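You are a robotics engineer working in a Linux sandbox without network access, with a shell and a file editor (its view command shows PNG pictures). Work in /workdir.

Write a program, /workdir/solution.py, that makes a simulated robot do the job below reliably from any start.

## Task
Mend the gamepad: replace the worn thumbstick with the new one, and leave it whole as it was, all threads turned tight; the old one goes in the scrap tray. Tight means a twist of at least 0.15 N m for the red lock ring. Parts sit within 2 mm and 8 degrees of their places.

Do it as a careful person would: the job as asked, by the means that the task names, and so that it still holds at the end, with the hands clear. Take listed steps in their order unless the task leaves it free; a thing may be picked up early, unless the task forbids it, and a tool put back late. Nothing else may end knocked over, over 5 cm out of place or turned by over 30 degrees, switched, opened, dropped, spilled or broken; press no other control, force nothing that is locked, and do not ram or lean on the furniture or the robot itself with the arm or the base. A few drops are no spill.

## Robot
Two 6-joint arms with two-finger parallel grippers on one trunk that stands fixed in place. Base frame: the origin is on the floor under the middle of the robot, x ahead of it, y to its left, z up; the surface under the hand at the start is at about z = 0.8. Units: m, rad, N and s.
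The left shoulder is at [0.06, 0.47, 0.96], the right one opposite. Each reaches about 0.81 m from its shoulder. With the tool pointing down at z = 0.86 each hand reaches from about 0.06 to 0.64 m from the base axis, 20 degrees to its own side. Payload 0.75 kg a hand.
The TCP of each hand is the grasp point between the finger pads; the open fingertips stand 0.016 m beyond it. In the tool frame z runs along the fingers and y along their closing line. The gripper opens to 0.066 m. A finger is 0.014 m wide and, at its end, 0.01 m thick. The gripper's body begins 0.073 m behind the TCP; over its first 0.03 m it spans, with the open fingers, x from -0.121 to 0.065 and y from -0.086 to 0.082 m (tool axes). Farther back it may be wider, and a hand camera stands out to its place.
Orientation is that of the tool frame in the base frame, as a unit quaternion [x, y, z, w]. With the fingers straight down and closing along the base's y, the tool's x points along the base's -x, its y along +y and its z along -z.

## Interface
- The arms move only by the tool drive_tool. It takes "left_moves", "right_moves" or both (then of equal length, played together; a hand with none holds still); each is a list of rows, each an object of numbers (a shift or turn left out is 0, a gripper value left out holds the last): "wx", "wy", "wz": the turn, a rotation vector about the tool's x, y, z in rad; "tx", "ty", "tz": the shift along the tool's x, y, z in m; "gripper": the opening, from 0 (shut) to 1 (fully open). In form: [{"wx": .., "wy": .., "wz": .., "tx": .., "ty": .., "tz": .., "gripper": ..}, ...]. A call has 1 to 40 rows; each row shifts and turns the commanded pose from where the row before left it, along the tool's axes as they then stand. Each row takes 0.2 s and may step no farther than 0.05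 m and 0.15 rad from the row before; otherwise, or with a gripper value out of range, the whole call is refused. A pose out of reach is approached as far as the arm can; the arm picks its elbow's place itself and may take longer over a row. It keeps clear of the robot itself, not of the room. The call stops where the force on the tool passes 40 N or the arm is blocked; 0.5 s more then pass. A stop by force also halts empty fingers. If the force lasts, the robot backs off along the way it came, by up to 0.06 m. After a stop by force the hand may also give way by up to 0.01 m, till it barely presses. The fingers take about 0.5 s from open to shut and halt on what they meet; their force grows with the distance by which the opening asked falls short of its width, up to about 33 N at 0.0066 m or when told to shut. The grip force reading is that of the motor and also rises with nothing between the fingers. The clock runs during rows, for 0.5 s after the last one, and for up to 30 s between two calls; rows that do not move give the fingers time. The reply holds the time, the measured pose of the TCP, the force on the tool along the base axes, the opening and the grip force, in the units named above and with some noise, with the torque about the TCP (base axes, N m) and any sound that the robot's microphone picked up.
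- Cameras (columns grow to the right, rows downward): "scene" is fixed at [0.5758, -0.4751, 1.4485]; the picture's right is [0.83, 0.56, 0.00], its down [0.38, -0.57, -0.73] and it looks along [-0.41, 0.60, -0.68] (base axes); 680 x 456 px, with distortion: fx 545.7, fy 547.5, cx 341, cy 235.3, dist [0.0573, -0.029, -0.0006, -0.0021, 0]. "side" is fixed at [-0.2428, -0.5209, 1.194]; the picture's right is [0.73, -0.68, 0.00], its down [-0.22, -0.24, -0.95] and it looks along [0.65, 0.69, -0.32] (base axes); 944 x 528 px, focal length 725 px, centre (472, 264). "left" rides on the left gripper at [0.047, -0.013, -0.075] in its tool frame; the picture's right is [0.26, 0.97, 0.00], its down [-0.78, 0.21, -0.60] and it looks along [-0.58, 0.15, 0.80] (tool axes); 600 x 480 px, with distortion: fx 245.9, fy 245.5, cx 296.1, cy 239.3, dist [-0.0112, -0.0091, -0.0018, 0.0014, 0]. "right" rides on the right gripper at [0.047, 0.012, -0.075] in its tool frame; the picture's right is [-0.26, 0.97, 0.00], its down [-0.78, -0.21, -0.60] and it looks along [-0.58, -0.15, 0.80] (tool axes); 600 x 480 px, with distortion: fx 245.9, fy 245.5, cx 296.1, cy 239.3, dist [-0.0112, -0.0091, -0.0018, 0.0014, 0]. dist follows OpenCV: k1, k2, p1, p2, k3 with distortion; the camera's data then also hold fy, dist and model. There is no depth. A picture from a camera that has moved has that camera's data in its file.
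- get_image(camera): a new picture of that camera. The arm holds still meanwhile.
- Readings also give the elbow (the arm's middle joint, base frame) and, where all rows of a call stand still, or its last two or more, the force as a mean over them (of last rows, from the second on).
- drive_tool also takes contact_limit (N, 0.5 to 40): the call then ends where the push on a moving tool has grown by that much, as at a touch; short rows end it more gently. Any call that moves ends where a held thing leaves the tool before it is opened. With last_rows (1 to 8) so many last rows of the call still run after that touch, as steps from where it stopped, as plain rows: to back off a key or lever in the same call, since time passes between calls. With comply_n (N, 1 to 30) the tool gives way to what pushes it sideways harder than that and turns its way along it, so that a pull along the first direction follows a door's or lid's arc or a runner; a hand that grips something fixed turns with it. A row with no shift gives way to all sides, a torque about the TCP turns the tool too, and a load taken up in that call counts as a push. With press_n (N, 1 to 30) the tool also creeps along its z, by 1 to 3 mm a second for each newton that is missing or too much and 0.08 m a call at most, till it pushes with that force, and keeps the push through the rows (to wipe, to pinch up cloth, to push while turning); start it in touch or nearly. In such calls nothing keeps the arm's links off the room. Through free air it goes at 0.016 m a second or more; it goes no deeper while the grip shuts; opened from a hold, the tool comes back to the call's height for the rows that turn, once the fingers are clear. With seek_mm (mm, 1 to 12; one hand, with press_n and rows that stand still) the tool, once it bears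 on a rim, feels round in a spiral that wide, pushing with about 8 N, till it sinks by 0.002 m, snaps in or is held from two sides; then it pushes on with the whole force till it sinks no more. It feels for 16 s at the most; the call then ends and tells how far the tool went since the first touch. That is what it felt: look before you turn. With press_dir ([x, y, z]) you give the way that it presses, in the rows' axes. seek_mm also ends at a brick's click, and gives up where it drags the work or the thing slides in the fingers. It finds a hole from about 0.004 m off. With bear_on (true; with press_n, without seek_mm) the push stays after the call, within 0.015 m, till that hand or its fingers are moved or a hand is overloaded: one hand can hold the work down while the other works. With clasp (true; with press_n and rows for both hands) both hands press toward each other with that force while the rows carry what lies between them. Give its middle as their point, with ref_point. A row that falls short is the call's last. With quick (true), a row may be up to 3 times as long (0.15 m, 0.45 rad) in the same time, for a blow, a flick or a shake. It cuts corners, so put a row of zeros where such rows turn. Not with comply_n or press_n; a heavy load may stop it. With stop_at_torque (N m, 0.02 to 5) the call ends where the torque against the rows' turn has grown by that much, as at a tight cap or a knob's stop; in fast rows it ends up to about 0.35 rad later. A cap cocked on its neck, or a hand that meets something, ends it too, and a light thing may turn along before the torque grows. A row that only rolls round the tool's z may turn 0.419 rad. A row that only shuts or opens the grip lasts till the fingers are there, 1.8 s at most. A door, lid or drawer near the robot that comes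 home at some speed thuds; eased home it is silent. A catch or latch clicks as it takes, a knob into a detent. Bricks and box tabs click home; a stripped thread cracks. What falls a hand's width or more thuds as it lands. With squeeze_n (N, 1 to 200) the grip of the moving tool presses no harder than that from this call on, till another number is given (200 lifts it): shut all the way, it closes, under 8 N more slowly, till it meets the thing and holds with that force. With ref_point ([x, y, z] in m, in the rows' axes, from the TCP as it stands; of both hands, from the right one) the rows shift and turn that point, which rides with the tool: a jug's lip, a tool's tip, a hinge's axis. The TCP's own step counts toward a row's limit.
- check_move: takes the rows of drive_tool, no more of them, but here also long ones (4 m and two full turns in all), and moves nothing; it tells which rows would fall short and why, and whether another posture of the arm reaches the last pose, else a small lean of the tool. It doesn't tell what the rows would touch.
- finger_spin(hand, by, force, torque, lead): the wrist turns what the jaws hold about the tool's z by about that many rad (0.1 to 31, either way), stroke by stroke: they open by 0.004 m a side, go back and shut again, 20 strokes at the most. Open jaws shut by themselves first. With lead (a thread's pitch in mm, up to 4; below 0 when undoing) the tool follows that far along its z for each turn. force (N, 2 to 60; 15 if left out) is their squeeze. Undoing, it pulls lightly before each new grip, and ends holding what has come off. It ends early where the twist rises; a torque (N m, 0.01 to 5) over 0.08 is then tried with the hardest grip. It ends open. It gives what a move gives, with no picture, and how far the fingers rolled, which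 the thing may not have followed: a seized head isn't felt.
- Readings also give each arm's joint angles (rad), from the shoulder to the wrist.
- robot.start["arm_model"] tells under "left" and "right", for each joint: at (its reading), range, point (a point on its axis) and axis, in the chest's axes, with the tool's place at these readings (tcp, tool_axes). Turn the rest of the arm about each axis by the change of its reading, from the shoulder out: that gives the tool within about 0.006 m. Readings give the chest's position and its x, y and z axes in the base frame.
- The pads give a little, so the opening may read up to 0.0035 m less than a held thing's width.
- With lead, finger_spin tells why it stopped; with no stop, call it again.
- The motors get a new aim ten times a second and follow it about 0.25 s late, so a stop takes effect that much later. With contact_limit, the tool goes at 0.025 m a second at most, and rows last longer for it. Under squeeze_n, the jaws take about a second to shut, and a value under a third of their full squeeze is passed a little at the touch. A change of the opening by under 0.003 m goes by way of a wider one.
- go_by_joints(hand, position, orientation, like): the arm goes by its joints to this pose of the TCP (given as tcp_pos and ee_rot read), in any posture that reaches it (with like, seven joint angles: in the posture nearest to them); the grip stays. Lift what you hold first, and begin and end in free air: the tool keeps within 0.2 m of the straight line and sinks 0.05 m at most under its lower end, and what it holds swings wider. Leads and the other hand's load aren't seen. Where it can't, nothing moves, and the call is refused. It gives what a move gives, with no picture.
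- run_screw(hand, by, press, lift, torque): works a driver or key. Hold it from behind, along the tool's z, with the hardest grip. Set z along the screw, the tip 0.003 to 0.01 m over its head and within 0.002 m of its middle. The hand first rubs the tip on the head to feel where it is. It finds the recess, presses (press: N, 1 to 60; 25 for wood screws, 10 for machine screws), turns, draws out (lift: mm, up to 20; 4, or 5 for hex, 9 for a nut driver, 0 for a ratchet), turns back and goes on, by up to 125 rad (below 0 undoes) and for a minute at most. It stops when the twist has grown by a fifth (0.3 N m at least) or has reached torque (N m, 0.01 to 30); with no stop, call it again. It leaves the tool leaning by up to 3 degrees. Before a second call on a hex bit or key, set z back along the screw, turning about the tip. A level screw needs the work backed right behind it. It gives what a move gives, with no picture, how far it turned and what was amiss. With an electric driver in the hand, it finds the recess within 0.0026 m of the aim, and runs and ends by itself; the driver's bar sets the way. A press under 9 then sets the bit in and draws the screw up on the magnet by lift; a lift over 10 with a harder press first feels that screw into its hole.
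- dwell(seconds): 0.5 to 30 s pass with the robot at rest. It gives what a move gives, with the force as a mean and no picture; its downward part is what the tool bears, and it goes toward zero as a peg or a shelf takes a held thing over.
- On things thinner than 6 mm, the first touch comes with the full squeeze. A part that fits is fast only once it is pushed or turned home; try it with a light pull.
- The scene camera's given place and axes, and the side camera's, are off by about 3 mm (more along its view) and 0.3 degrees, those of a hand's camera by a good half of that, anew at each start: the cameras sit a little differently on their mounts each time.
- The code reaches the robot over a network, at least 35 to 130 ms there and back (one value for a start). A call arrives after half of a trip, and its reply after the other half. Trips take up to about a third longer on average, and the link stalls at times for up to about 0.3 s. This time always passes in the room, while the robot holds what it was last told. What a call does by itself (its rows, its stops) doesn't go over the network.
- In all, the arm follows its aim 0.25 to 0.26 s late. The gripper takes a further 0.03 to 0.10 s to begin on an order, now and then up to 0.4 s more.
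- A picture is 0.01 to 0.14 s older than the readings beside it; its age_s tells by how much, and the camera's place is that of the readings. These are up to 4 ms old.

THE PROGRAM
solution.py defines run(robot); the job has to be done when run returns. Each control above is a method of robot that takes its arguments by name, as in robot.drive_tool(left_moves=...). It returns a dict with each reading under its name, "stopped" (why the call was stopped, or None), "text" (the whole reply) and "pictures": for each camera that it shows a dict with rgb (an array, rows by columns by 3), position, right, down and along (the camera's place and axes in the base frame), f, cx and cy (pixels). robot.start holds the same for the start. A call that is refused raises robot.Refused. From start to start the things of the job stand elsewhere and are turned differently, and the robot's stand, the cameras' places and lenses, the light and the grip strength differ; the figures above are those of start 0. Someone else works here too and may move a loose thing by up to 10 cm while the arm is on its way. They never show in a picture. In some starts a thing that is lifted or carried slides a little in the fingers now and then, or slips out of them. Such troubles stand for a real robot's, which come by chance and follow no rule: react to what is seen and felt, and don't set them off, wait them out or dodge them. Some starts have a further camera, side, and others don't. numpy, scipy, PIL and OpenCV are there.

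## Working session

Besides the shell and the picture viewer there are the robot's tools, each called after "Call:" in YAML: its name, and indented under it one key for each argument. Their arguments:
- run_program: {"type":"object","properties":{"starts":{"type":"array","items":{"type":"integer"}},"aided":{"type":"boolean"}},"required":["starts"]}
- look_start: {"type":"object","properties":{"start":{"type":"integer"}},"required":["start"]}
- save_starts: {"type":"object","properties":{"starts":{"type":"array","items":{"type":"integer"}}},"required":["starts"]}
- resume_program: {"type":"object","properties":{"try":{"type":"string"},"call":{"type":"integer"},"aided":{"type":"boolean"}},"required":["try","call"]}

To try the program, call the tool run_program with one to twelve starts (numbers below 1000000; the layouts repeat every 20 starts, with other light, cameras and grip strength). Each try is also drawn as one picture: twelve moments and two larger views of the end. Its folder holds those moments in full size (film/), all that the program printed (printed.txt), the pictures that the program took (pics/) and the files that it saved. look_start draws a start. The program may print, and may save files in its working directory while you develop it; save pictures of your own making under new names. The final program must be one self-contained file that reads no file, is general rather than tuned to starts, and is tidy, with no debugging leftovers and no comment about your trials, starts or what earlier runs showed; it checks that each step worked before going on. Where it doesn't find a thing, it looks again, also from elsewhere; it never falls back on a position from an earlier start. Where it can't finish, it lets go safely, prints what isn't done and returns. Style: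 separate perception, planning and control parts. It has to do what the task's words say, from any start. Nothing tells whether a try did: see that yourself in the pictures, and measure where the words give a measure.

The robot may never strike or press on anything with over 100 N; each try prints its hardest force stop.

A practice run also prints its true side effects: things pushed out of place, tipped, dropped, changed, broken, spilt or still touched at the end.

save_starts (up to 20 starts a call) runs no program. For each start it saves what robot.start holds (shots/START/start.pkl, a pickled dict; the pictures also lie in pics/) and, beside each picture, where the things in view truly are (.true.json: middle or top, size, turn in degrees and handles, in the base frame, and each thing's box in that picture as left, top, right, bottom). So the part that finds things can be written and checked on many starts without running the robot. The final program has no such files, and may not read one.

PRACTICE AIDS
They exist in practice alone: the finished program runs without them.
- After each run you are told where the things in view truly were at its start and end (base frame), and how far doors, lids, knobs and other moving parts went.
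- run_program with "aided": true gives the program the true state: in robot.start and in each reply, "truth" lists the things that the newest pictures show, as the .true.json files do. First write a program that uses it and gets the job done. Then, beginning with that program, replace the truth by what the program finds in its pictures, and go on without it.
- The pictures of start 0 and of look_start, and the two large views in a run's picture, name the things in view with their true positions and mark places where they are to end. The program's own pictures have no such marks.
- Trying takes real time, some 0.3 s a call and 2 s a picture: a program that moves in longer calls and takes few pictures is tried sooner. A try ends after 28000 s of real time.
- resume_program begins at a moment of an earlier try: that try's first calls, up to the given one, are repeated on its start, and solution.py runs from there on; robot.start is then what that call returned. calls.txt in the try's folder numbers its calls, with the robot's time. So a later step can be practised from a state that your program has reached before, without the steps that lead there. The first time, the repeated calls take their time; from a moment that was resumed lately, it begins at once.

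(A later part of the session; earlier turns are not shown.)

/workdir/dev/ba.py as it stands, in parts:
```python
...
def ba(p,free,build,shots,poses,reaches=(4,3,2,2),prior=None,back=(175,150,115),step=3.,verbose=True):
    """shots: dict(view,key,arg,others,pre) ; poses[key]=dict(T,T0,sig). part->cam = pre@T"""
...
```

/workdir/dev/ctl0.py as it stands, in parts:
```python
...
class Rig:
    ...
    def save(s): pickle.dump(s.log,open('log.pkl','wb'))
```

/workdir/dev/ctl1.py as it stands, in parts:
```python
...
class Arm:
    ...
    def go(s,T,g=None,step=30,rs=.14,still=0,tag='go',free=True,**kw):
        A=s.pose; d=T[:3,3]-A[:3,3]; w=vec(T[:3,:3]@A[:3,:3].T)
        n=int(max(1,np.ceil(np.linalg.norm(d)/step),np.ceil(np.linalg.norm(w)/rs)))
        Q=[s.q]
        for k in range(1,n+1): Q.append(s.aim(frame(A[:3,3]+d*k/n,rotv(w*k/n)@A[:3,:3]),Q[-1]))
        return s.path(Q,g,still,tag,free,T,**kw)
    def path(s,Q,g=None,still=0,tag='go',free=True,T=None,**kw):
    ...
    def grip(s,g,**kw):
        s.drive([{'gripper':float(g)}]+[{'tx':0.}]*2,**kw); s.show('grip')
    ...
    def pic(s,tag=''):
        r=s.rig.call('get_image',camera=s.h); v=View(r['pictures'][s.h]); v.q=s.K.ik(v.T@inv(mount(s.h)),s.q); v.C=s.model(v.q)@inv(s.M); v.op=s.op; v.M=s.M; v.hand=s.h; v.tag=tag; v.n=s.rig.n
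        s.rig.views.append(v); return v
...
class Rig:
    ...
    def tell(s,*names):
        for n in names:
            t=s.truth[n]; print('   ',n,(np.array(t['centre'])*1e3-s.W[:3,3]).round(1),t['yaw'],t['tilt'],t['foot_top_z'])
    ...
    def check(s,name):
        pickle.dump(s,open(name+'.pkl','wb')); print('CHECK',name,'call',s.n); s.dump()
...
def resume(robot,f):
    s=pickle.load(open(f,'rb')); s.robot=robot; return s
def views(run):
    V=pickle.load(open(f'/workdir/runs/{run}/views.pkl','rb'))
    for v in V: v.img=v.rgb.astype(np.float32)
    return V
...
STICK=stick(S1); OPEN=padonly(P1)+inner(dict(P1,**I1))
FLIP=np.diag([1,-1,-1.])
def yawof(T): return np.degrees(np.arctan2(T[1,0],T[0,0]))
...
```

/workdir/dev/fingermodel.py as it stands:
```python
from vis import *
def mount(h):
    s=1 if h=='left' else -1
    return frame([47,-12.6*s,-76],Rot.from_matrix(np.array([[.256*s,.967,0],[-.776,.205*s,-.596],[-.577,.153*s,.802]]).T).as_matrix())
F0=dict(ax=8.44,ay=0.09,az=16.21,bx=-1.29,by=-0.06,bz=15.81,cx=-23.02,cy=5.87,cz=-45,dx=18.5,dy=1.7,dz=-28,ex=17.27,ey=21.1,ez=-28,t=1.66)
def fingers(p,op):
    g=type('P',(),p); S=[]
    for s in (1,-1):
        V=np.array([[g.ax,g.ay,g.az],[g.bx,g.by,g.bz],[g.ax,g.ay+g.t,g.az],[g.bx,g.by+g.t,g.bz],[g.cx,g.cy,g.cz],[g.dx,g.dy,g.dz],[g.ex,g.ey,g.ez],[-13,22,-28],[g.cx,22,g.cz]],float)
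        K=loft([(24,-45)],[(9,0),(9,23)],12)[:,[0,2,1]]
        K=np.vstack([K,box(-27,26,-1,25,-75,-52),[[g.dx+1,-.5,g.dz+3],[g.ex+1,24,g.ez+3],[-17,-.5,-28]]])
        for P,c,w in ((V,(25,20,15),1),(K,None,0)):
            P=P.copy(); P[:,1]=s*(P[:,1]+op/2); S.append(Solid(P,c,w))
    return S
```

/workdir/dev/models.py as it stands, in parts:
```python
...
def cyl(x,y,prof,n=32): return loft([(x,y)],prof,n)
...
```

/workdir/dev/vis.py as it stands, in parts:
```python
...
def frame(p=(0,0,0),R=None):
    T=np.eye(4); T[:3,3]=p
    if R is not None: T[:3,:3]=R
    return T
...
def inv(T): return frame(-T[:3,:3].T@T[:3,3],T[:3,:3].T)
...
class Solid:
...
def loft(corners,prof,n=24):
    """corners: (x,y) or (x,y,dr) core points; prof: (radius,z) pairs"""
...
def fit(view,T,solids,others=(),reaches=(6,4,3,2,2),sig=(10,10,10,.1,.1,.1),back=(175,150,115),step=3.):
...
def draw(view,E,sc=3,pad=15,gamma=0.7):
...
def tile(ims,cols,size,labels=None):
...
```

Call:
resume_program:
  try: "013_start0"
  call: 218
  aided: true

```text
start 0: the program ran to its end; ended at 294 s after 36 calls; force stops 0; side effects: none; picture: runs/017_start0/film.png
truly, at the start (base frame, m): new thumbstick middle [0.384, 0.216, 0.82], turned 3.0 degrees; red lock ring middle [0.363, 0.121, 0.835], turned -90.0 degrees; black oval cover middle [0.363, 0.095, 0.837], turned -90.0 degrees; worn thumbstick middle [0.363, 0.121, 0.836], turned -90.0 degrees; pad scrap top [0.332, -0.153, 0.804], turned -90.0 degrees; spare part block middle [0.325, -0.057, 0.806], turned -90.0 degrees; scrap tray middle [0.332, -0.153, 0.811], turned -90.0 degrees; white gamepad middle [0.367, 0.095, 0.826], turned -90.0 degrees; repair card middle [0.444, -0.117, 0.85], turned -97.0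 degrees; white trackball middle [0.47, 0.285, 0.818], turned -114.0 degrees; blue parts tray middle [0.47, 0.285, 0.808], turned -114.0 degrees; kitchen scale tare button middle [0.564, 0.335, 0.819], slid to -0.0 (shut 0.0, open 0.002); grey resin ball cup middle [0.67, 0.22, 0.806], turned -90.0 degrees; steel parts dish middle [0.6, -0.13, 0.821], turned -90.0 degrees; kitchen scale middle [0.65, 0.39, 0.809], turned -90.0 degrees; cell tester key middle [0.688, 0.092, 0.818], slid to -0.0 (shut 0.0, open 0.002)
truly, at the end (base frame, m): new thumbstick middle [0.384, 0.216, 0.82], turned 3.0 degrees; red lock ring middle [0.271, 0.134, 0.804], turned -53.0 degrees; black oval cover middle [0.489, 0.147, 0.806], turned -90.0 degrees; worn thumbstick middle [0.325, -0.139, 0.814], turned -65.0 degrees; pad scrap top [0.333, -0.154, 0.804], turned -90.0 degrees; white gamepad middle [0.366, 0.094, 0.826], turned -91.0 degrees; spare part block middle [0.325, -0.057, 0.806], turned -90.0 degrees; white trackball middle [0.47, 0.285, 0.818], turned -114.0 degrees; blue parts tray middle [0.47, 0.285, 0.808], turned -114.0 degrees; repair card middle [0.444, -0.117, 0.85], turned -97.0 degrees; scrap tray middle [0.333, -0.154, 0.811], turned -90.0 degrees; kitchen scale tare button middle [0.564, 0.335, 0.819], slid to -0.0 (shut 0.0, open 0.002); cell tester key middle [0.688, 0.092, 0.818], slid to -0.0 (shut 0.0, open 0.002); grey resin ball cup middle [0.67, 0.22, 0.806], turned -90.0 degrees; white battery cell middle [0.679, 0.0, 0.807], turned -90.0 degrees; steel parts dish middle [0.6, -0.13, 0.821], turned -90.0 degrees
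truly, parts that move: kitchen scale tare button slides from 0 (shut) to 2 (open) mm: -0 at the start, -0 to -0 on the way, -0 at the end; cell tester key slides from 0 (shut) to 2 (open) mm: -0 at the start, -0 to -0 on the way, -0 at the end; sprung contact slides from 0 (shut) to 5 (open) mm: -0 at the start, -0 to -0 on the way, -0 at the end
umbstick [ 21. 121.  20.] 3.0 0 [0.8, 0.84]
CHECK over call 241
242 l h10 [  2.9  22.8 104.9] ('err', [1.9, 0.4, 1.9], [0.2, -0.2, 0.3]) lag [ -2  13  -1  10 -12   4] F [-5.5  7.2 -0.5] [-0.07 -0.16  0.01] op 0.0 25.8  
    stick in seat [-0.65  2.13 11.89] [0.2 0.2 0.3]
    new thumbstick [ 21. 121.  20.] 3.0 0 [0.8, 0.84]
244 l h7 [  0.   22.1 101.1] ('err', [-1.0, -0.3, 1.1], [0.1, 0.1, -0.4]) lag [ -1  15  10  10 -19   2] F [ 0.8 -1.2  2.7] [ 0.19  0.04 -0.02] op 0.0 25.7  
    stick in seat [ 0.21 -1.14  8.08] [-0.1  0.1 -0.4]
245 l h4 [ 0.6 21.7 98.1] ('err', [-0.4, -0.6, 1.1], [0.1, -0.1, 0.1]) lag [ -8  14  12  11 -18   4] F [ 0.6 -0.9  2.7] [ 0.08  0.19 -0.03] op 0.0 26.0  
    stick in seat [ 0.47 -0.27  5.13] [0.1 0.1 0.1]
246 l h2 [ 0.4 21.9 94.5] ('err', [-0.6, -0.4, -0.5], [0.1, -0.0, -0.5]) lag [ -8  13   8  14 -14   1] F [-0.7  1.3  1.4] [ 0.04  0.06 -0.01] op 0.0 25.9  
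    stick in seat [ 0.27 -0.5   1.53] [ 0.   0.1 -0.5]
247 l h0 [ 0.2 21.8 93.7] ('err', [-0.7, -0.5, 0.7], [0.2, -0.0, 0.2]) lag [ -9  13  11  14 -19   2] F [ 1.7 -2.2  2.9] [ 0.2   0.06 -0.07] op 0.0 25.4  
    stick in seat [ 0.25 -0.67  0.73] [0.  0.2 0.2]
    new thumbstick [ 21. 121.  20.] 3.0 0 [0.8, 0.84]
249 l h-2 [ 0.5 21.8 91.8] ('err', [-0.4, -0.6, 0.8], [0.0, -0.2, -0.4]) lag [ -9  15   8  15 -14  -1] F [-1.3  0.5  2.5] [ 0.   -0.06  0.02] op 0.0 25.6  
    stick in seat [ 0.51 -0.13 -1.16] [ 0.2  0.1 -0.4]
250 l h-4 [ 0.  22.4 89.5] ('err', [-0.9, 0.0, 0.6], [0.2, -0.1, 0.2]) lag [ -9  15   7  16 -16   0] F [ 0.3 -2.   2.4] [ 0.18  0.08 -0.03] op 0.0 26.2  
    stick in seat [-0.36 -0.76 -3.44] [0.1 0.2 0.2]
251 l h-6 [-0.2 22.7 87.2] ('err', [-1.1, 0.4, 0.2], [0.4, 0.1, -0.4]) lag [ -8  13  10  15 -21  -1] F [-2.3  1.7  2.6] [ 0.01 -0.01  0.01] op 0.0 25.5  
    stick in seat [-0.92 -1.22 -5.74] [-0.1  0.4 -0.4]
252 l h-9 [ 0.1 22.4 83. ] ('err', [-0.9, 0.0, -1.0], [0.3, 0.1, -0.2]) lag [ -8  11   8  14 -16   9] F [ 1.2 -1.3  2.1] [ 0.13  0.07 -0.07] op 0.0 26.0  
    stick in seat [-0.43 -0.94 -9.97] [-0.1  0.3 -0.2]
253 l h-12 [ 0.1 22.1 79.7] ('err', [-0.8, -0.2, -1.3], [0.1, -0.0, -0.0]) lag [ -8  13   5  13 -10   3] F [-2.2  1.9  2.5] [-0.04 -0.09 -0.02] op 0.0 25.5  
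    stick in seat [  0.1   -0.79 -13.3 ] [ 0.   0.1 -0. ]
254 l h-15 [ 1.  22.2 79. ] ('err', [0.1, -0.1, 1.0], [-0.0, -0.0, -0.1]) lag [ -6  15   3   9 -15  -1] F [-0.4 -0.1  1.8] [ 0.15  0.07 -0.04] op 0.0 25.8  
    stick in seat [  0.14   0.13 -14.02] [ 0.  -0.  -0.1]
CHECK in call 254
```

```bash
cd /workdir; cut -c1-200 runs/017_start0/printed.txt
```

```text
219 l go [ 24.  113.7  77. ] ('err', [6.5, -7.1, -2.0], [-0.4, -0.0, -45.8]) lag [ -5 -17   4  -7 -15   8] F [ 7.5 -5.7 -1.9] [ 0.08  0.02 -0.06] op 36.8 0.1  
225 l settle5 [ 26.  120.7  76.2] ('err', [8.5, -0.1, 17.2], [-2.4, 0.3, -42.6]) lag [ 2 13  4  1 -9  8] F [ 7.4 -5.3 -1.9] [ 0.15  0.13 -0.09] op 36.8 0.0  
    0.8849793163425304 [384.83 215.41 798.95] [-0.5 -0.2  3. ]
227 l go [ 27.4 123.2  75.4] ('err', [9.0, 3.0, 42.5], [-3.0, 0.3, -41.7]) lag [ 2 13  4  1 -9  8] F [ 6.7 -4.1 -2.8] [ 0.03 -0.04 -0.02] op 36.8 0.1  
    0.913237576486643 [-3.98  1.31 76.83] [  2.5   1.  -41.5]
229 l grip [ 27.2 123.5  75.6]  lag [  3  14   4   1 -12   7] F [ 3.7 -2.7 -2.9] [-0.03 -0.21  0.02] op 0.0 25.6  
    new thumbstick [ 21. 121.  20.] 3.0 0 [0.8, 0.84]
    held 0.85 [-3.65  1.29 76.96] [  2.4   1.1 -41.3]
231 l go [ 28.3 123.2 142.7] ('err', [0.5, 1.5, 12.0], [-1.5, -0.9, -0.6]) lag [  2 -17 -14   1  -4   8] F [ 1.1 -1.  -4.7] [ 0.   -0.17  0.01] op 0.0 26.1  
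    held 0.08 [-2.99  0.18 76.84] [  2.    1.5 -42.4]
    new thumbstick [ 21. 121.  20.] 3.0 0 [0.8, 0.84]
233 l go [ -1.   19.7 127.1] ('err', [-0.8, -1.2, -5.7], [0.9, 0.2, 0.8]) lag [-4 13 -4  7 -8 -2] F [-5.3  6.6 -2.2] [-0.18 -0.05  0.04] op 0.0 25.6  
234 l go [ -1.1  19.1 120.5] ('err', [-0.9, -1.8, 2.8], [0.1, -0.2, -0.3]) lag [ -9 -16  12  12 -17  -4] F [ 7.8 -8.7 -1. ] [ 0.08  0.16 -0.01] op 0.0 25.9  
    held 0.13 [-1.12 -1.44 76.96] [  1.9   0.7 -42. ]
    pad 0.98 [-0.57 -1.27  0.14] [-0.2  0.3 -0.7]
    stick in seat [ 3.89 -0.75 27.71] [0.8 1.1 0. ]
    new thumbstick [ 21. 121.  20.] 3.0 0 [0.8, 0.84]
236 l go [  0.3  22.9 114.6] ('err', [-0.3, -0.7, 2.6], [0.2, -0.3, -0.2]) lag [ -9 -15  12  17 -19  -5] F [ 7.8 -7.7 -1. ] [ 0.16  0.04 -0.04] op 0.0 26.0  
    held 0.13 [-0.53 -1.92 76.99] [  2.1   1.  -41.9]
    pad 0.98 [-0.67 -0.86  0.12] [-0.2  0.3 -0.6]
    stick in seat [ 2.14 -0.07 21.71] [ 0.3 -0.2 -0.4]
    new thumbstick [ 21. 121.  20.] 3.0 0 [0.8, 0.84]
238 l go [ -0.5  23.6 106.9] ('err', [-0.8, -0.6, -1.2], [0.1, 0.1, -0.1]) lag [ -8  10   8  11 -14   9] F [-2.4  1.6  0.8] [-0.11 -0.06 -0.05] op 0.0 25.7  
    held 0.16 [-1.09 -1.2  76.98] [  2.4   1.2 -41.9]
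    pad 0.97 [-0.76 -0.99 -0.05] [-0.2  0.2 -0.6]
    stick in seat [ 0.26 -1.19 14.02] [ 0.1 -0.2 -0. ]
    new thumbstick [ 21. 121.  20.] 3.0 0 [0.8, 0.84]
240 l go [  1.   23.1 108.1] ('err', [0.4, 0.4, 1.3], [-0.2, -0.2, -0.1]) lag [ -3  18 -12   4  -2  11] F [-6.2  6.2 -0.9] [-0.18 -0.05  0.  ] op 0.0 26.0  
    held 0.11 [-0.84 -1.35 76.97] [  2.8   1.5 -41.6]
    pad 0.97 [-0.78 -1.    0.13] [-0.2  0.2 -0.6]
    stick in seat [ 0.61  0.32 15.33] [ 0.6 -0.5 -0.3]
    new thumbstick [ 21. 121.  20.] 3.0 0 [0.8, 0.84]
CHECK over call 241
242 l h10 [  2.9  22.8 104.9] ('err', [1.9, 0.4, 1.9], [0.2, -0.2, 0.3]) lag [ -2  13  -1  10 -12   4] F [-5.5  7.2 -0.5] [-0.07 -0.16  0.01] op 0.0 25.8  
    stick in seat [-0.65  2.13 11.89] [0.2 0.2 0.3]
    new thumbstick [ 21. 121.  20.] 3.0 0 [0.8, 0.84]
244 l h7 [  0.   22.1 101.1] ('err', [-1.0, -0.3, 1.1], [0.1, 0.1, -0.4]) lag [ -1  15  10  10 -19   2] F [ 0.8 -1.2  2.7] [ 0.19  0.04 -0.02] op 0.0 25.7  
    stick in seat [ 0.21 -1.14  8.08] [-0.1  0.1 -0.4]
245 l h4 [ 0.6 21.7 98.1] ('err', [-0.4, -0.6, 1.1], [0.1, -0.1, 0.1]) lag [ -8  14  12  11 -18   4] F [ 0.6 -0.9  2.7] [ 0.08  0.19 -0.03] op 0.0 26.0  
    stick in seat [ 0.47 -0.27  5.13] [0.1 0.1 0.1]
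246 l h2 [ 0.4 21.9 94.5] ('err', [-0.6, -0.4, -0.5], [0.1, -0.0, -0.5]) lag [ -8  13   8  14 -14   1] F [-0.7  1.3  1.4] [ 0.04  0.06 -0.01] op 0.0 25.9  
    stick in seat [ 0.27 -0.5   1.53] [ 0.   0.1 -0.5]
247 l h0 [ 0.2 21.8 93.7] ('err', [-0.7, -0.5, 0.7], [0.2, -0.0, 0.2]) lag [ -9  13  11  14 -19   2] F [ 1.7 -2.2  2.9] [ 0.2   0.06 -0.07] op 0.0 25.4  
    stick in seat [ 0.25 -0.67  0.73] [0.  0.2 0.2]
    new thumbstick [ 21. 121.  20.] 3.0 0 [0.8, 0.84]
249 l h-2 [ 0.5 21.8 91.8] ('err', [-0.4, -0.6, 0.8], [0.0, -0.2, -0.4]) lag [ -9  15   8  15 -14  -1] F [-1.3  0.5  2.5] [ 0.   -0.06  0.02] op 0.0 25.6  
    stick in seat [ 0.51 -0.13 -1.16] [ 0.2  0.1 -0.4]
250 l h-4 [ 0.  22.4 89.5] ('err', [-0.9, 0.0, 0.6], [0.2, -0.1, 0.2]) lag [ -9  15   7  16 -16   0] F [ 0.3 -2.   2.4] [ 0.18  0.08 -0.03] op 0.0 26.2  
    stick in seat [-0.36 -0.76 -3.44] [0.1 0.2 0.2]
251 l h-6 [-0.2 22.7 87.2] ('err', [-1.1, 0.4, 0.2], [0.4, 0.1, -0.4]) lag [ -8  13  10  15 -21  -1] F [-2.3  1.7  2.6] [ 0.01 -0.01  0.01] op 0.0 25.5  
    stick in seat [-0.92 -1.22 -5.74] [-0.1  0.4 -0.4]
252 l h-9 [ 0.1 22.4 83. ] ('err', [-0.9, 0.0, -1.0], [0.3, 0.1, -0.2]) lag [ -8  11   8  14 -16   9] F [ 1.2 -1.3  2.1] [ 0.13  0.07 -0.07] op 0.0 26.0  
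    stick in seat [-0.43 -0.94 -9.97] [-0.1  0.3 -0.2]
253 l h-12 [ 0.1 22.1 79.7] ('err', [-0.8, -0.2, -1.3], [0.1, -0.0, -0.0]) lag [ -8  13   5  13 -10   3] F [-2.2  1.9  2.5] [-0.04 -0.09 -0.02] op 0.0 25.5  
    stick in seat [  0.1   -0.79 -13.3 ] [ 0.   0.1 -0. ]
254 l h-15 [ 1.  22.2 79. ] ('err', [0.1, -0.1, 1.0], [-0.0, -0.0, -0.1]) lag [ -6  15   3   9 -15  -1] F [-0.4 -0.1  1.8] [ 0.15  0.07 -0.04] op 0.0 25.8  
    stick in seat [  0.14   0.13 -14.02] [ 0.  -0.  -0.1]
CHECK in call 254
```

```bash
cd /workdir; sed -i 's/FLIP=np.diag(\[1,-1,-1.\])/FLIP=np.diag([-1,1,-1.])/' dev/ctl1.py
```

```text
(no output)
```

Call:
resume_program:
  try: "013_start0"
  call: 218
  aided: true

```text
start 0: the program ran to its end; ended at 295 s after 31 calls; force stops 0; side effects: pad body is still touched; pad stick is still touched; picture: runs/018_start0/film.png
truly, at the start (base frame, m): new thumbstick middle [0.384, 0.216, 0.82], turned 3.0 degrees; red lock ring middle [0.363, 0.121, 0.835], turned -90.0 degrees; black oval cover middle [0.363, 0.095, 0.837], turned -90.0 degrees; worn thumbstick middle [0.363, 0.121, 0.836], turned -90.0 degrees; pad scrap top [0.332, -0.153, 0.804], turned -90.0 degrees; spare part block middle [0.325, -0.057, 0.806], turned -90.0 degrees; scrap tray middle [0.332, -0.153, 0.811], turned -90.0 degrees; white gamepad middle [0.367, 0.095, 0.826], turned -90.0 degrees; repair card middle [0.444, -0.117, 0.85], turned -97.0 degrees; white trackball middle [0.47, 0.285, 0.818], turned -114.0 degrees; blue parts tray middle [0.47, 0.285, 0.808], turned -114.0 degrees; kitchen scale tare button middle [0.564, 0.335, 0.819], slid to -0.0 (shut 0.0, open 0.002); grey resin ball cup middle [0.67, 0.22, 0.806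], turned -90.0 degrees; steel parts dish middle [0.6, -0.13, 0.821], turned -90.0 degrees; kitchen scale middle [0.65, 0.39, 0.809], turned -90.0 degrees; cell tester key middle [0.688, 0.092, 0.818], slid to -0.0 (shut 0.0, open 0.002)
truly, at the end (base frame, m): new thumbstick middle [0.363, 0.12, 0.838], turned -92.0 degrees; red lock ring middle [0.271, 0.134, 0.804], turned -53.0 degrees; black oval cover middle [0.489, 0.147, 0.806], turned -90.0 degrees; worn thumbstick middle [0.325, -0.139, 0.814], turned -65.0 degrees; pad scrap top [0.333, -0.154, 0.804], turned -90.0 degrees; white gamepad middle [0.367, 0.094, 0.826], turned -91.0 degrees; spare part block middle [0.325, -0.057, 0.806], turned -90.0 degrees; white trackball middle [0.47, 0.285, 0.818], turned -114.0 degrees; blue parts tray middle [0.47, 0.285, 0.808], turned -114.0 degrees; repair card middle [0.444, -0.117, 0.85], turned -97.0 degrees; scrap tray middle [0.333, -0.154, 0.811], turned -90.0 degrees; kitchen scale tare button middle [0.564, 0.335, 0.819], slid to -0.0 (shut 0.0, open 0.002); grey resin ball cup middle [0.67, 0.22, 0.806], turned -90.0 degrees; cell tester key middle [0.688, 0.092, 0.818], slid to -0.0 (shut 0.0, open 0.002); top drawer middle [0.438, 0.03, 0.537], slid to 0.0 (shut 0.0, open 0.315); white battery cell middle [0.679, 0.0, 0.807], turned -90.0 degrees
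truly, parts that move: kitchen scale tare button slides from 0 (shut) to 2 (open) mm: -0 at the start, -0 to -0 on the way, -0 at the end; cell tester key slides from 0 (shut) to 2 (open) mm: -0 at the start, -0 to -0 on the way, -0 at the end; sprung contact slides from 0 (shut) to 5 (open) mm: -0 at the start, -0 to -0 on the way, -0 at the end; top drawer slides from 0 (shut) to 315 (open) mm: 0 at the start, 0 to 0 on the way, 0 at the end
   new thumbstick [-1. 25. 51.] -92.0 1 [0.831, 0.871]
CHECK over call 236
237 l h10 [-1.4 22.8 59.2] ('err', [-0.9, 0.5, -1.1], [0.1, 0.0, 0.2]) lag [-3  9 -3  8 -6 -3] F [ 0.  -1.2  2.5] [ 0.18  0.07 -0.07] op 19.7 32.9  
    stick in seat [-0.56 -0.97  8.93] [-0.   0.1  0.2]
    new thumbstick [-1. 25. 46.] -92.0 1 [0.826, 0.866]
239 l h7 [-0.7 21.3 57.7] ('err', [-0.2, -0.9, 0.4], [-0.0, -0.1, 0.1]) lag [ -3   8  -9   6 -10  -3] F [-3.1  2.9  2.3] [ 0.19  0.08 -0.04] op 19.7 32.6  
    stick in seat [ 0.94 -0.17  7.42] [ 0.1 -0.   0.1]
240 l h4 [-0.5 21.4 55.6] ('err', [-0.1, -0.9, 1.3], [-0.1, -0.1, 0.1]) lag [ -4  10   4   5 -10  -2] F [ 0.5 -1.2  4.3] [ 0.15  0.11 -0.06] op 19.7 33.1  
    stick in seat [0.94 0.01 5.32] [ 0.1 -0.1  0.1]
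241 l h2 [-0.3 21.7 55.1] ('err', [0.1, -0.6, 2.8], [-0.1, -0.1, 0.1]) lag [ -3  13   5   5 -13  -1] F [-0.6 -0.8  7.5] [ 0.26  0.08 -0.01] op 19.7 33.0  
    stick in seat [0.64 0.2  4.82] [ 0.1 -0.1  0.1]
242 l h0 [-0.  22.1 54.7] ('err', [0.4, -0.2, 4.4], [-0.1, -0.1, 0.1]) lag [ -1  16   6   5 -18   0] F [ 0.3  1.2 12. ] [ 0.28  0.17 -0.05] op 19.7 33.1  
    stick in seat [0.24 0.49 4.42] [ 0.1 -0.1  0.1]
    new thumbstick [ 0. 25. 41.] -92.0 1 [0.821, 0.861]
244 l h-2 [-0.2 22.5 52.6] ('err', [0.2, 0.2, 4.3], [-0.0, -0.0, 0.1]) lag [  0  16   6   5 -19   2] F [-2.6  3.  10.8] [ 0.28  0.16 -0.04] op 19.7 32.6  
    stick in seat [-0.2   0.21  2.31] [ 0.  -0.   0.1]
245 l h-4 [-0.4 22.5 51.2] ('err', [0.1, 0.2, 4.9], [-0.0, -0.0, 0.1]) lag [  1  17   6   5 -20   0] F [-2.   2.5 13.1] [ 0.32  0.18 -0.04] op 19.7 33.0  
    stick in seat [-0.18  0.07  0.91] [ 0.  -0.   0.1]
246 l h-6 [-0.3 22.4 51.1] ('err', [0.1, 0.2, 6.8], [-0.1, -0.1, 0.1]) lag [  1  21   6   4 -23   0] F [-2.4  3.3 17.1] [ 0.38  0.26 -0.07] op 19.7 33.2  
    stick in seat [-0.11  0.2   0.81] [ 0.1 -0.1  0.1]
247 l h-9 [-0.2 22.4 51. ] ('err', [0.2, 0.2, 9.7], [-0.1, -0.1, 0.1]) lag [  2  26   9   4 -30   0] F [-4.7  4.9 22.1] [ 0.47  0.35 -0.07] op 19.7 32.8  
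    stick in seat [-0.11  0.3   0.71] [ 0.1 -0.1  0.1]
248 l h-12 [-0.2 22.5 51. ] ('err', [0.2, 0.2, 12.7], [-0.5, -0.2, 0.1]) lag [  3  34   5   2 -29   3] F [-3.8  5.5 25.2] [ 0.45  0.41 -0.06] op 19.7 33.5  
    stick in seat [0.03 0.42 0.68] [ 0.2 -0.5  0.1]
249 l h-15 [-0.  22.5 51. ] ('err', [0.4, 0.2, 15.7], [-0.4, -0.5, 0.1]) lag [  2  40   6   3 -34   6] F [-7.7 10.7 30.8] [ 0.33  0.69 -0.05] op 19.7 32.8  
    stick in seat [0.05 0.69 0.65] [ 0.5 -0.4  0.1]
CHECK in call 249
```

```bash
cd /workdir; head -30 runs/018_start0/printed.txt | cut -c1-170 
```

```text
219 l go [ 24.5 120.9  79.2] ('err', [-0.0, -0.3, 0.2], [-0.1, 0.1, -0.2]) lag [ -2 -17   4  -2  -8   3] F [ 7.7 -5.7 -1.6] [ 0.09  0.09 -0.03] op 36.8 0.1  
220 l settle0 [ 24.4 121.2  58.6] ('err', [-0.1, -0.0, -0.4], [-0.1, 0.1, 0.0]) lag [ 0  7  2 -2 -5 10] F [-2.3  0.1  2.1] [-0.01  0.   -0.01] op 36.8 0.1  
    0.8742972040868806 [384.7  216.06 799.41] [-0.1  0.1  3.2]
222 l go [ 25.3 121.9  34.3] ('err', [0.2, 0.7, 0.9], [-0.2, -0.2, 0.3]) lag [ 2 11 -1  0 -3  6] F [ 0.9 -1.1  2.4] [0.04 0.18 0.06] op 36.8 0.1  
    0.9245403903201674 [ 3.34 -0.39 35.28] [0.2 0.5 0.5]
224 l grip [ 24.4 122.7  33.1]  lag [  2   7   1   0 -11   6] F [-3.2  1.5  3. ] [-0.11 -0.15  0.01] op 19.7 33.3  
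    new thumbstick [ 21. 122.  20.] 3.0 1 [0.8, 0.84]
    held 0.87 [ 2.86 -0.2  34.64] [0.5 0.8 0.9]
226 l go [ 24.4 120.7  90. ] ('err', [0.3, -0.4, 0.9], [-0.3, -0.3, -0.0]) lag [  2 -12 -13   0   2  10] F [ 1.8 -0.9 -4.5] [-0.1   0.01  0.05] op 19.7 33.2  
    held 0.94 [ 2.79 -0.14 34.43] [0.3 0.5 0.7]
    new thumbstick [ 21. 120.  77.] 4.0 1 [0.857, 0.897]
228 l go [-1.  23.8 90.3] ('err', [-1.0, 0.3, -0.2], [-0.0, 0.3, 0.0]) lag [  3   9 -13   5  -4   1] F [-5.4  5.6  0.1] [-0.07 -0.21 -0.02] op 19.7 32.7  
229 l go [-0.4 24.2 75. ] ('err', [-0.4, 0.7, -0.4], [0.2, 0.2, -0.1]) lag [  1   7   3   1 -10  10] F [ 0.3 -1.2  3.2] [0.07 0.17 0.02] op 19.7 33.1  
    held 0.72 [ 2.88 -0.09 34.25] [0.1 0.5 0.1]
    pad 0.87 [-0.38 -0.64 -0.23] [ 0.1 -0.2 -0.7]
    stick in seat [-2.   -0.14 25.06] [-0.1  0.2  1.3]
    new thumbstick [ 0. 27. 62.] -90.0 0 [0.842, 0.882]
231 l go [-0.3 23.4 69.4] ('err', [-0.0, 0.7, 0.3], [0.1, 0.1, -0.1]) lag [ 3  9  2  3 -9  2] F [0.8 0.2 2.7] [ 0.21  0.06 -0.04] op 19.7 33.0  
    held 0.65 [ 3.   -0.04 34.21] [-0.   0.6  0.3]
    pad 0.85 [-0.33 -0.88 -0.12] [ 0.1 -0.2 -0.6]
    stick in seat [-1.22 -0.03 19.45] [ 0.1  0.2 -0.2]
    new thumbstick [ 0. 26. 56.] -91.0 1 [0.836, 0.876]
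233 l go [-1.  23.2 65.5] ('err', [-0.8, 0.9, 0.3], [0.3, 0.0, 0.1]) lag [  0  10   1  11 -12   4] F [ 0.4 -0.8  3.4] [ 0.17  0.12 -0.04] op 19.7 32.9  
    held 0.64 [ 3.16  0.02 34.35] [-0.1  1.  -0.6]
    pad 0.84 [-0.39 -0.91 -0.3 ] [ 0.1 -0.2 -0.7]
    stick in seat [-1.   -0.57 15.39] [0.1 0.6 1. ]
    new thumbstick [-1. 26. 52.] -90.0 0 [0.832, 0.872]
235 l go [-1.1 22.6 64.2] ('err', [-0.7, 0.2, 0.0], [0.0, 0.2, -0.2]) lag [ -2   1   2   5 -11   5] F [ 2.4 -2.2  1.3] [ 0.17  0.06 -0.06] op 19.7 33.0  
    held 0.62 [ 3.33  0.1  34.47] [-0.2  1.4 -1.6]
    pad 0.84 [-0.48 -1.13 -0.28] [ 0.1 -0.2 -0.6]
```

```bash
cd /workdir; cat > solution.py <<'E'
import sys; sys.path.insert(0,'/workdir/dev')
from plan0 import *
def run(robot):
    R=resume(robot,'/workdir/runs/018_start0/in.pkl'); L=R.arms['left']; o=R.W[:3,3]
    Pd=R.Pd; G=R.G; seat=frame([0,26,16],rz(np.radians(-90)))
    def aim(h): return Pd@frame([0,0,h])@seat@inv(G)
    L.go(aim(0.7)); L.grip(.45); L.go(aim(30)); R.tell('new thumbstick'); L.pic('seated'); L.grip(0)
    top=lambda z: Pd@frame([0,26,z+16])@frame(R=rz(-np.pi/2)@FLIP)@frame([-3.5,0,0])
    for z in (62,58,56,54,52,50,47,44,41):
        r=L.go(top(z),step=2,free=False,tag=f'z{z}')
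        if 'heard' in r: break
    L.go(top(80)); L.grip(1); L.pic('seated'); R.tell('new thumbstick','white gamepad')
    g=o+[-92,39,0]
    for yaw,pitch in ((-90,0),(0,0),(60,0)):
        L.go(mk(g+[0,0,90],yaw)); L.go(mk(g+[0,0,55],yaw)); L.pic('ring')
    L.go(mk(g+[0,0,55],0)); 
    R.tell('red lock ring'); R.check('atring')
E
```

```text
(no output)
```

Call:
resume_program:
  try: "018_start0"
  call: 249
  aided: true

```text
start 0: the program ran to its end; ended at 319 s after 22 calls; force stops 0; side effects: none; picture: runs/019_start0/film.png
truly, at the start (base frame, m): new thumbstick middle [0.384, 0.216, 0.82], turned 3.0 degrees; red lock ring middle [0.363, 0.121, 0.835], turned -90.0 degrees; black oval cover middle [0.363, 0.095, 0.837], turned -90.0 degrees; worn thumbstick middle [0.363, 0.121, 0.836], turned -90.0 degrees; pad scrap top [0.332, -0.153, 0.804], turned -90.0 degrees; spare part block middle [0.325, -0.057, 0.806], turned -90.0 degrees; scrap tray middle [0.332, -0.153, 0.811], turned -90.0 degrees; white gamepad middle [0.367, 0.095, 0.826], turned -90.0 degrees; repair card middle [0.444, -0.117, 0.85], turned -97.0 degrees; white trackball middle [0.47, 0.285, 0.818], turned -114.0 degrees; blue parts tray middle [0.47, 0.285, 0.808], turned -114.0 degrees; kitchen scale tare button middle [0.564, 0.335, 0.819], slid to -0.0 (shut 0.0, open 0.002); grey resin ball cup middle [0.67, 0.22, 0.806], turned -90.0 degrees; steel parts dish middle [0.6, -0.13, 0.821], turned -90.0 degrees; kitchen scale middle [0.65, 0.39, 0.809], turned -90.0 degrees; cell tester key middle [0.688, 0.092, 0.818], slid to -0.0 (shut 0.0, open 0.002)
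truly, at the end (base frame, m): new thumbstick middle [0.363, 0.12, 0.836], turned -92.0 degrees; red lock ring middle [0.271, 0.134, 0.804], turned -53.0 degrees; black oval cover middle [0.489, 0.147, 0.806], turned -90.0 degrees; worn thumbstick middle [0.325, -0.139, 0.814], turned -65.0 degrees; pad scrap top [0.333, -0.154, 0.804], turned -90.0 degrees; white gamepad middle [0.366, 0.094, 0.826], turned -91.0 degrees; spare part block middle [0.325, -0.057, 0.806], turned -90.0 degrees; white trackball middle [0.47, 0.285, 0.818], turned -114.0 degrees; blue parts tray middle [0.47, 0.285, 0.808], turned -114.0 degrees; scrap tray middle [0.333, -0.154, 0.811], turned -90.0 degrees; repair card middle [0.444, -0.117, 0.85], turned -97.0 degrees; kitchen scale tare button middle [0.564, 0.335, 0.819], slid to -0.0 (shut 0.0, open 0.002); top drawer middle [0.438, 0.03, 0.537], slid to 0.0 (shut 0.0, open 0.315); grey resin ball cup middle [0.67, 0.22, 0.806], turned -90.0 degrees; cell tester key middle [0.688, 0.092, 0.818], slid to -0.0 (shut 0.0, open 0.002); steel parts dish middle [0.6, -0.13, 0.821], turned -90.0 degrees
truly, parts that move: kitchen scale tare button slides from 0 (shut) to 2 (open) mm: -0 at the start, -0 to -0 on the way, -0 at the end; cell tester key slides from 0 (shut) to 2 (open) mm: -0 at the start, -0 to -0 on the way, -0 at the end; sprung contact slides from 0 (shut) to 5 (open) mm: -0 at the start, -0 to -0 on the way, -0 at the end; top drawer slides from 0 (shut) to 315 (open) mm: 0 at the start, 0 to 0 on the way, 0 at the end
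op 29.8 0.0  
252 l go [-0.3 21.6 76.9] ('err', [0.3, -0.6, -3.4], [0.1, 0.2, -0.1]) lag [  0 -24  -8   5  -1   4] F [ 1.2 -1.2 -4.2] [-0.01 -0.14 -0.04] op 29.8 0.1  
    new thumbstick [ 0. 25. 38.] -92.0 1 [0.818, 0.858]
254 l grip [ 0.  21.2 78.9]  lag [  0 -21  -7   5  -2   3] F [ 4.7 -3.5 -2.9] [0.   0.12 0.01] op 0.1 25.6  
255 l z62 [-1.  21.3 77. ] ('err', [-0.6, 0.1, -0.7], [0.1, 0.2, 0.1]) lag [ 2  6 -9 -1 -6  8] F [-4.3  6.  -0.9] [-0.15 -0.06  0.02] op 0.1 25.3  
256 l z58 [-0.9 21.2 73. ] ('err', [-0.5, -0.1, -0.8], [-0.1, -0.1, 0.0]) lag [ 0  9 -2  1 -3  5] F [ 0.7 -1.   3.4] [0.08 0.17 0.05] op 0.1 26.1  
257 l z56 [-0.7 20.3 72.6] ('err', [-0.3, -0.9, 0.9], [0.1, 0.1, 0.0]) lag [ -1   6  -4   2 -11   3] F [-5.7  6.5  1. ] [-0.14 -0.07  0.01] op 0.1 25.6  
258 l z54 [-0.3 19.7 71.3] ('err', [0.1, -1.5, 1.5], [-0.3, -0.2, 0.0]) lag [-4 10  4  2 -7 -1] F [ 1.6 -3.3  7.3] [ 0.19  0.15 -0.04] op 0.1 25.3  {'heard': 'snap'}
259 l go [-0.7 21.6 94.8] ('err', [-0.2, 0.4, -0.9], [0.1, -0.2, -0.0]) lag [ -4 -18 -13   6   0  -1] F [ 0.6 -1.  -3.9] [-0.15 -0.04  0.09] op 0.1 25.8  
260 l grip [-0.4 21.8 95.6]  lag [ -3 -17 -12   7  -2   0] F [ 1.7 -2.2 -3.5] [-0.04  0.05  0.04] op 66.0 0.0  
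    new thumbstick [ 0. 25. 36.] -92.0 0 [0.816, 0.856]
    white gamepad [ 3. -1. 26.] -91.0 0 [0.805, 0.847]
262 l go [-92.5  37.1  91.8] ('err', [-0.5, -1.9, 1.8], [-0.0, -0.2, -0.1]) lag [ -3 -17   8  11 -13   3] F [ 4.7 -6.7 -1. ] [ 0.18  0.04 -0.03] op 66.0 0.0  
263 l go [-92.4  37.9  56.1] ('err', [-0.4, -1.1, 1.1], [-0.1, -0.3, -0.1]) lag [-6 10  5 12 -9 -3] F [-0.1 -0.9  3.1] [ 0.14  0.03 -0.04] op 66.0 0.0  
265 l go [-92.1  39.5  91.3] ('err', [-0.1, 0.5, 1.3], [-0.0, -0.0, 0.4]) lag [ -2 -14 -11   8  -5   0] F [ 0.6 -0.4 -4.6] [-0.21 -0.05  0.06] op 66.0 0.1  
266 l go [-92.6  39.4  56.5] ('err', [-0.6, 0.4, 1.5], [-0.1, 0.1, -0.2]) lag [ -1  14   2   2 -12   6] F [ 1.3 -0.8  2.6] [ 0.15  0.05 -0.08] op 66.0 0.1  
268 l go [-90.8  39.6  91.9] ('err', [1.2, 0.6, 1.9], [-0.0, -0.5, -0.1]) lag [ -1 -11 -12   8  -3   4] F [ 0.2 -1.5 -4. ] [-0.19 -0.05  0.04] op 66.0 0.1  
269 l go [-91.2  39.1  53.8] ('err', [0.8, 0.1, -1.2], [-0.1, -0.3, 0.1]) lag [ -1   9  -1  12 -10  -2] F [ 1.4 -0.6  2.3] [ 0.15  0.03 -0.03] op 66.0 0.1  
271 l go [-92.7  41.2  55.7] ('err', [-0.7, 2.2, 0.7], [0.5, 0.2, 0.4]) lag [  0 -13  -3  12  -3  -6] F [ 2.2 -1.8 -3.4] [-0.05 -0.05 -0.02] op 66.0 0.0  
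    red lock ring [-92.  39.   4.] -53.0 0 [0.8, 0.808]
CHECK atring call 271
```

```bash
cd /workdir/dev; cat > t12.py <<'E'
from ctl1 import *
V=views('019_start0')
print([(v.n,v.tag) for v in V])
ims=[(255*(v.rgb[100:340,160:440]/255.)**.75).astype(np.uint8) for v in V]
for r in ('008_start0','009_start0','010_start0'):
    W=views(r); print(r,[(v.n,v.tag) for v in W])
ims.append(views('008_start0')[-1].rgb[100:340,160:440])
save('../pics/a.png',tile(ims,3,(630,540)))
E
python t12.py
```

```text
[(253, 'seated'), (261, 'seated'), (264, 'ring'), (267, 'ring'), (270, 'ring')]
008_start0 [(39, 'cover lying'), (48, 'open'), (51, 'open'), (61, ''), (63, ''), (65, ''), (67, ''), (69, '')]
009_start0 [(75, ''), (77, ''), (84, ''), (86, ''), (93, ''), (95, ''), (102, ''), (104, '')]
010_start0 [(106, 'ring held'), (108, 'ring held'), (111, 'ring held'), (115, 'ring lying'), (119, 'bare'), (122, 'bare'), (125, 'bare'), (128, 'bare'), (131, 'bare'), (134, 'bare'), (137, 'bare')]
```

View /workdir/pics/a.png

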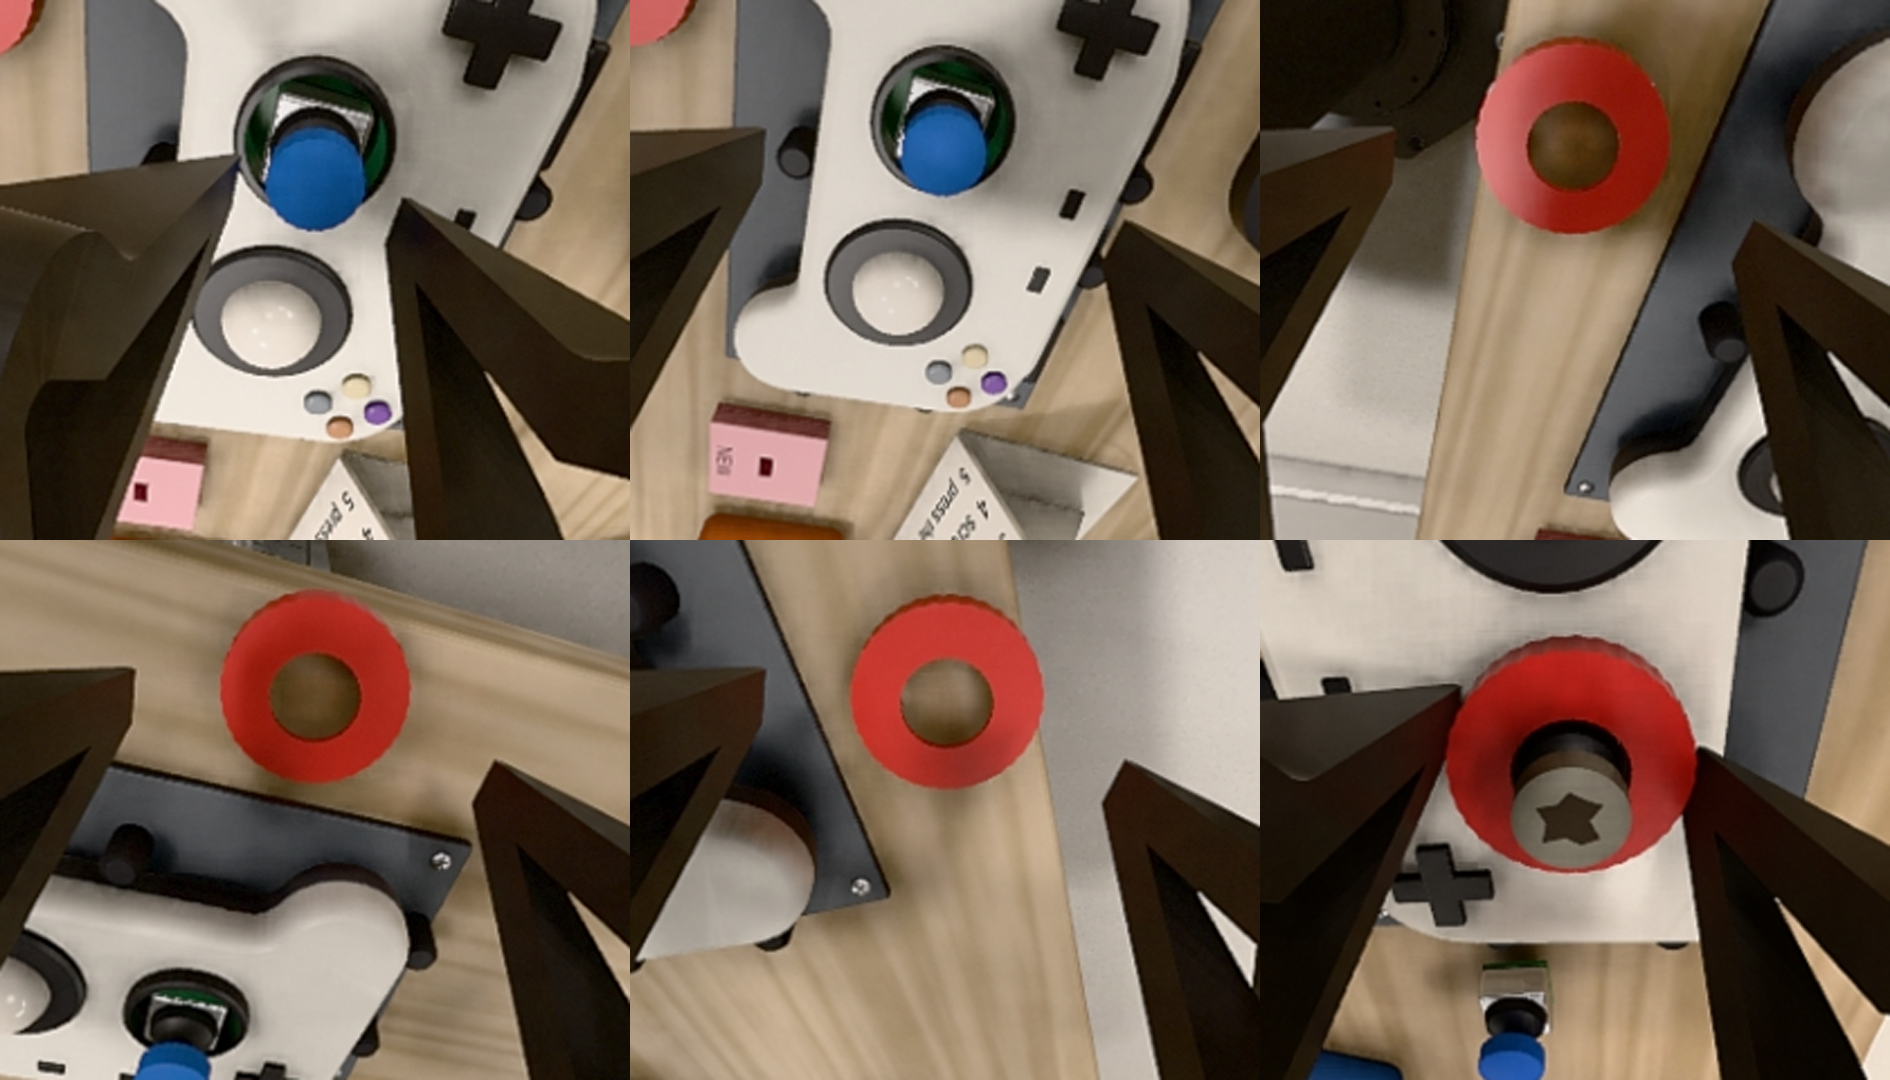

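```bash
cd /workdir/dev; cat >> models.py <<'E'
R0=dict(ro=22.4,rh=8.4,ri=10.7,rc=.5)
def ring(p,hole=(110,85,50)):
    g=type('P',(),p)
    return [Solid(cyl(0,0,[(g.ro,0),(g.ro,g.rh-g.rc),(g.ro-g.rc,g.rh)],48),RED,1,'ring'),Solid(cyl(0,0,[(g.ri,g.rh),(g.ri,g.rh+.02)],32),hole,1,'hole')]
C0=dict(cr=25.84,cl=25.91,ch=10.9,h1=13,h2=13,y1=26,y2=-26)
def cover(p,hole=(130,105,70)):
    g=type('P',(),p)
    return [Solid(loft([(0,g.cl),(0,-g.cl)],[(g.cr,0),(g.cr,g.ch)],48),(55,55,58),1,'cover')]+[Solid(cyl(0,y,[(r,g.ch),(r,g.ch+.02)],32),hole,1,'hole') for y,r in ((g.y1,g.h1),(g.y2,g.h2))]
E
cat > t14.py <<'E'
from ctl1 import *
from ba import ba
V=[v for v in views('019_start0') if v.tag=='ring']; shots=[];poses={}
for k,v in enumerate(V):
    oth=[(v.M,fingers(F0,v.op))]; T,q,E=fit(v,inv(v.C)@frame([271,134,800]),ring(R0),oth,sig=[3,3,.5,.01,.01,.01]); print(q,(v.C@T)[:3,3])
    poses[k]=dict(T=T,T0=inv(v.C)@frame([271,134,800]),sig=[3,3,.5,.01,.01,.01]); shots.append(dict(view=v,key=k,others=oth))
P=ba(R0,list(R0),lambda p,a:ring(p),shots,poses,step=2)
ims=[draw(s['view'],s['E'],4) for s in shots]
for r in ('006_start0','007_start0','008_start0'): print(r,[(v.n,v.tag) for v in views(r)])
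for v in [views('008_start0')[0]]+views('006_start0')[-3:]+views('007_start0')[:2]: ims.append((255*(v.rgb[60:420,100:500]/255.)**.7).astype(np.uint8))
save('../pics/a.png',tile(ims,3,(600,500)))
E
python t14.py
```

```text
0.565560371132638 [270.82  134.819 799.518]
0.8912518175998162 [271.018 135.095 799.52 ]
0.9656043646557588 [270.894 135.143 799.524]
reach 4 n 593 inl 0.823 med 0.121
reach 3 n 405 inl 0.747 med 0.144
reach 2 n 592 inl 0.823 med 0.124
reach 2 n 404 inl 0.742 med 0.153
{'ro': (22.21, 0.25), 'rh': (8.13, 0.76), 'ri': (10.69, 1.5), 'rc': (0.02, 0.16)}
006_start0 [(3, 'pad'), (5, 'pad'), (7, 'pad'), (9, 'pad'), (11, 'pad'), (15, 'pad'), (17, 'gripped'), (22, ''), (25, ''), (28, ''), (31, '')]
007_start0 [(36, 'cover above table'), (38, 'cover down'), (41, 'cover lying'), (43, 'open'), (45, 'open'), (47, 'open'), (49, 'open'), (51, 'open'), (53, 'open'), (61, 'open'), (68, 'open'), (70, 'spun'), (72, 'spun')]
008_start0 [(39, 'cover lying'), (48, 'open'), (51, 'open'), (61, ''), (63, ''), (65, ''), (67, ''), (69, '')]
```

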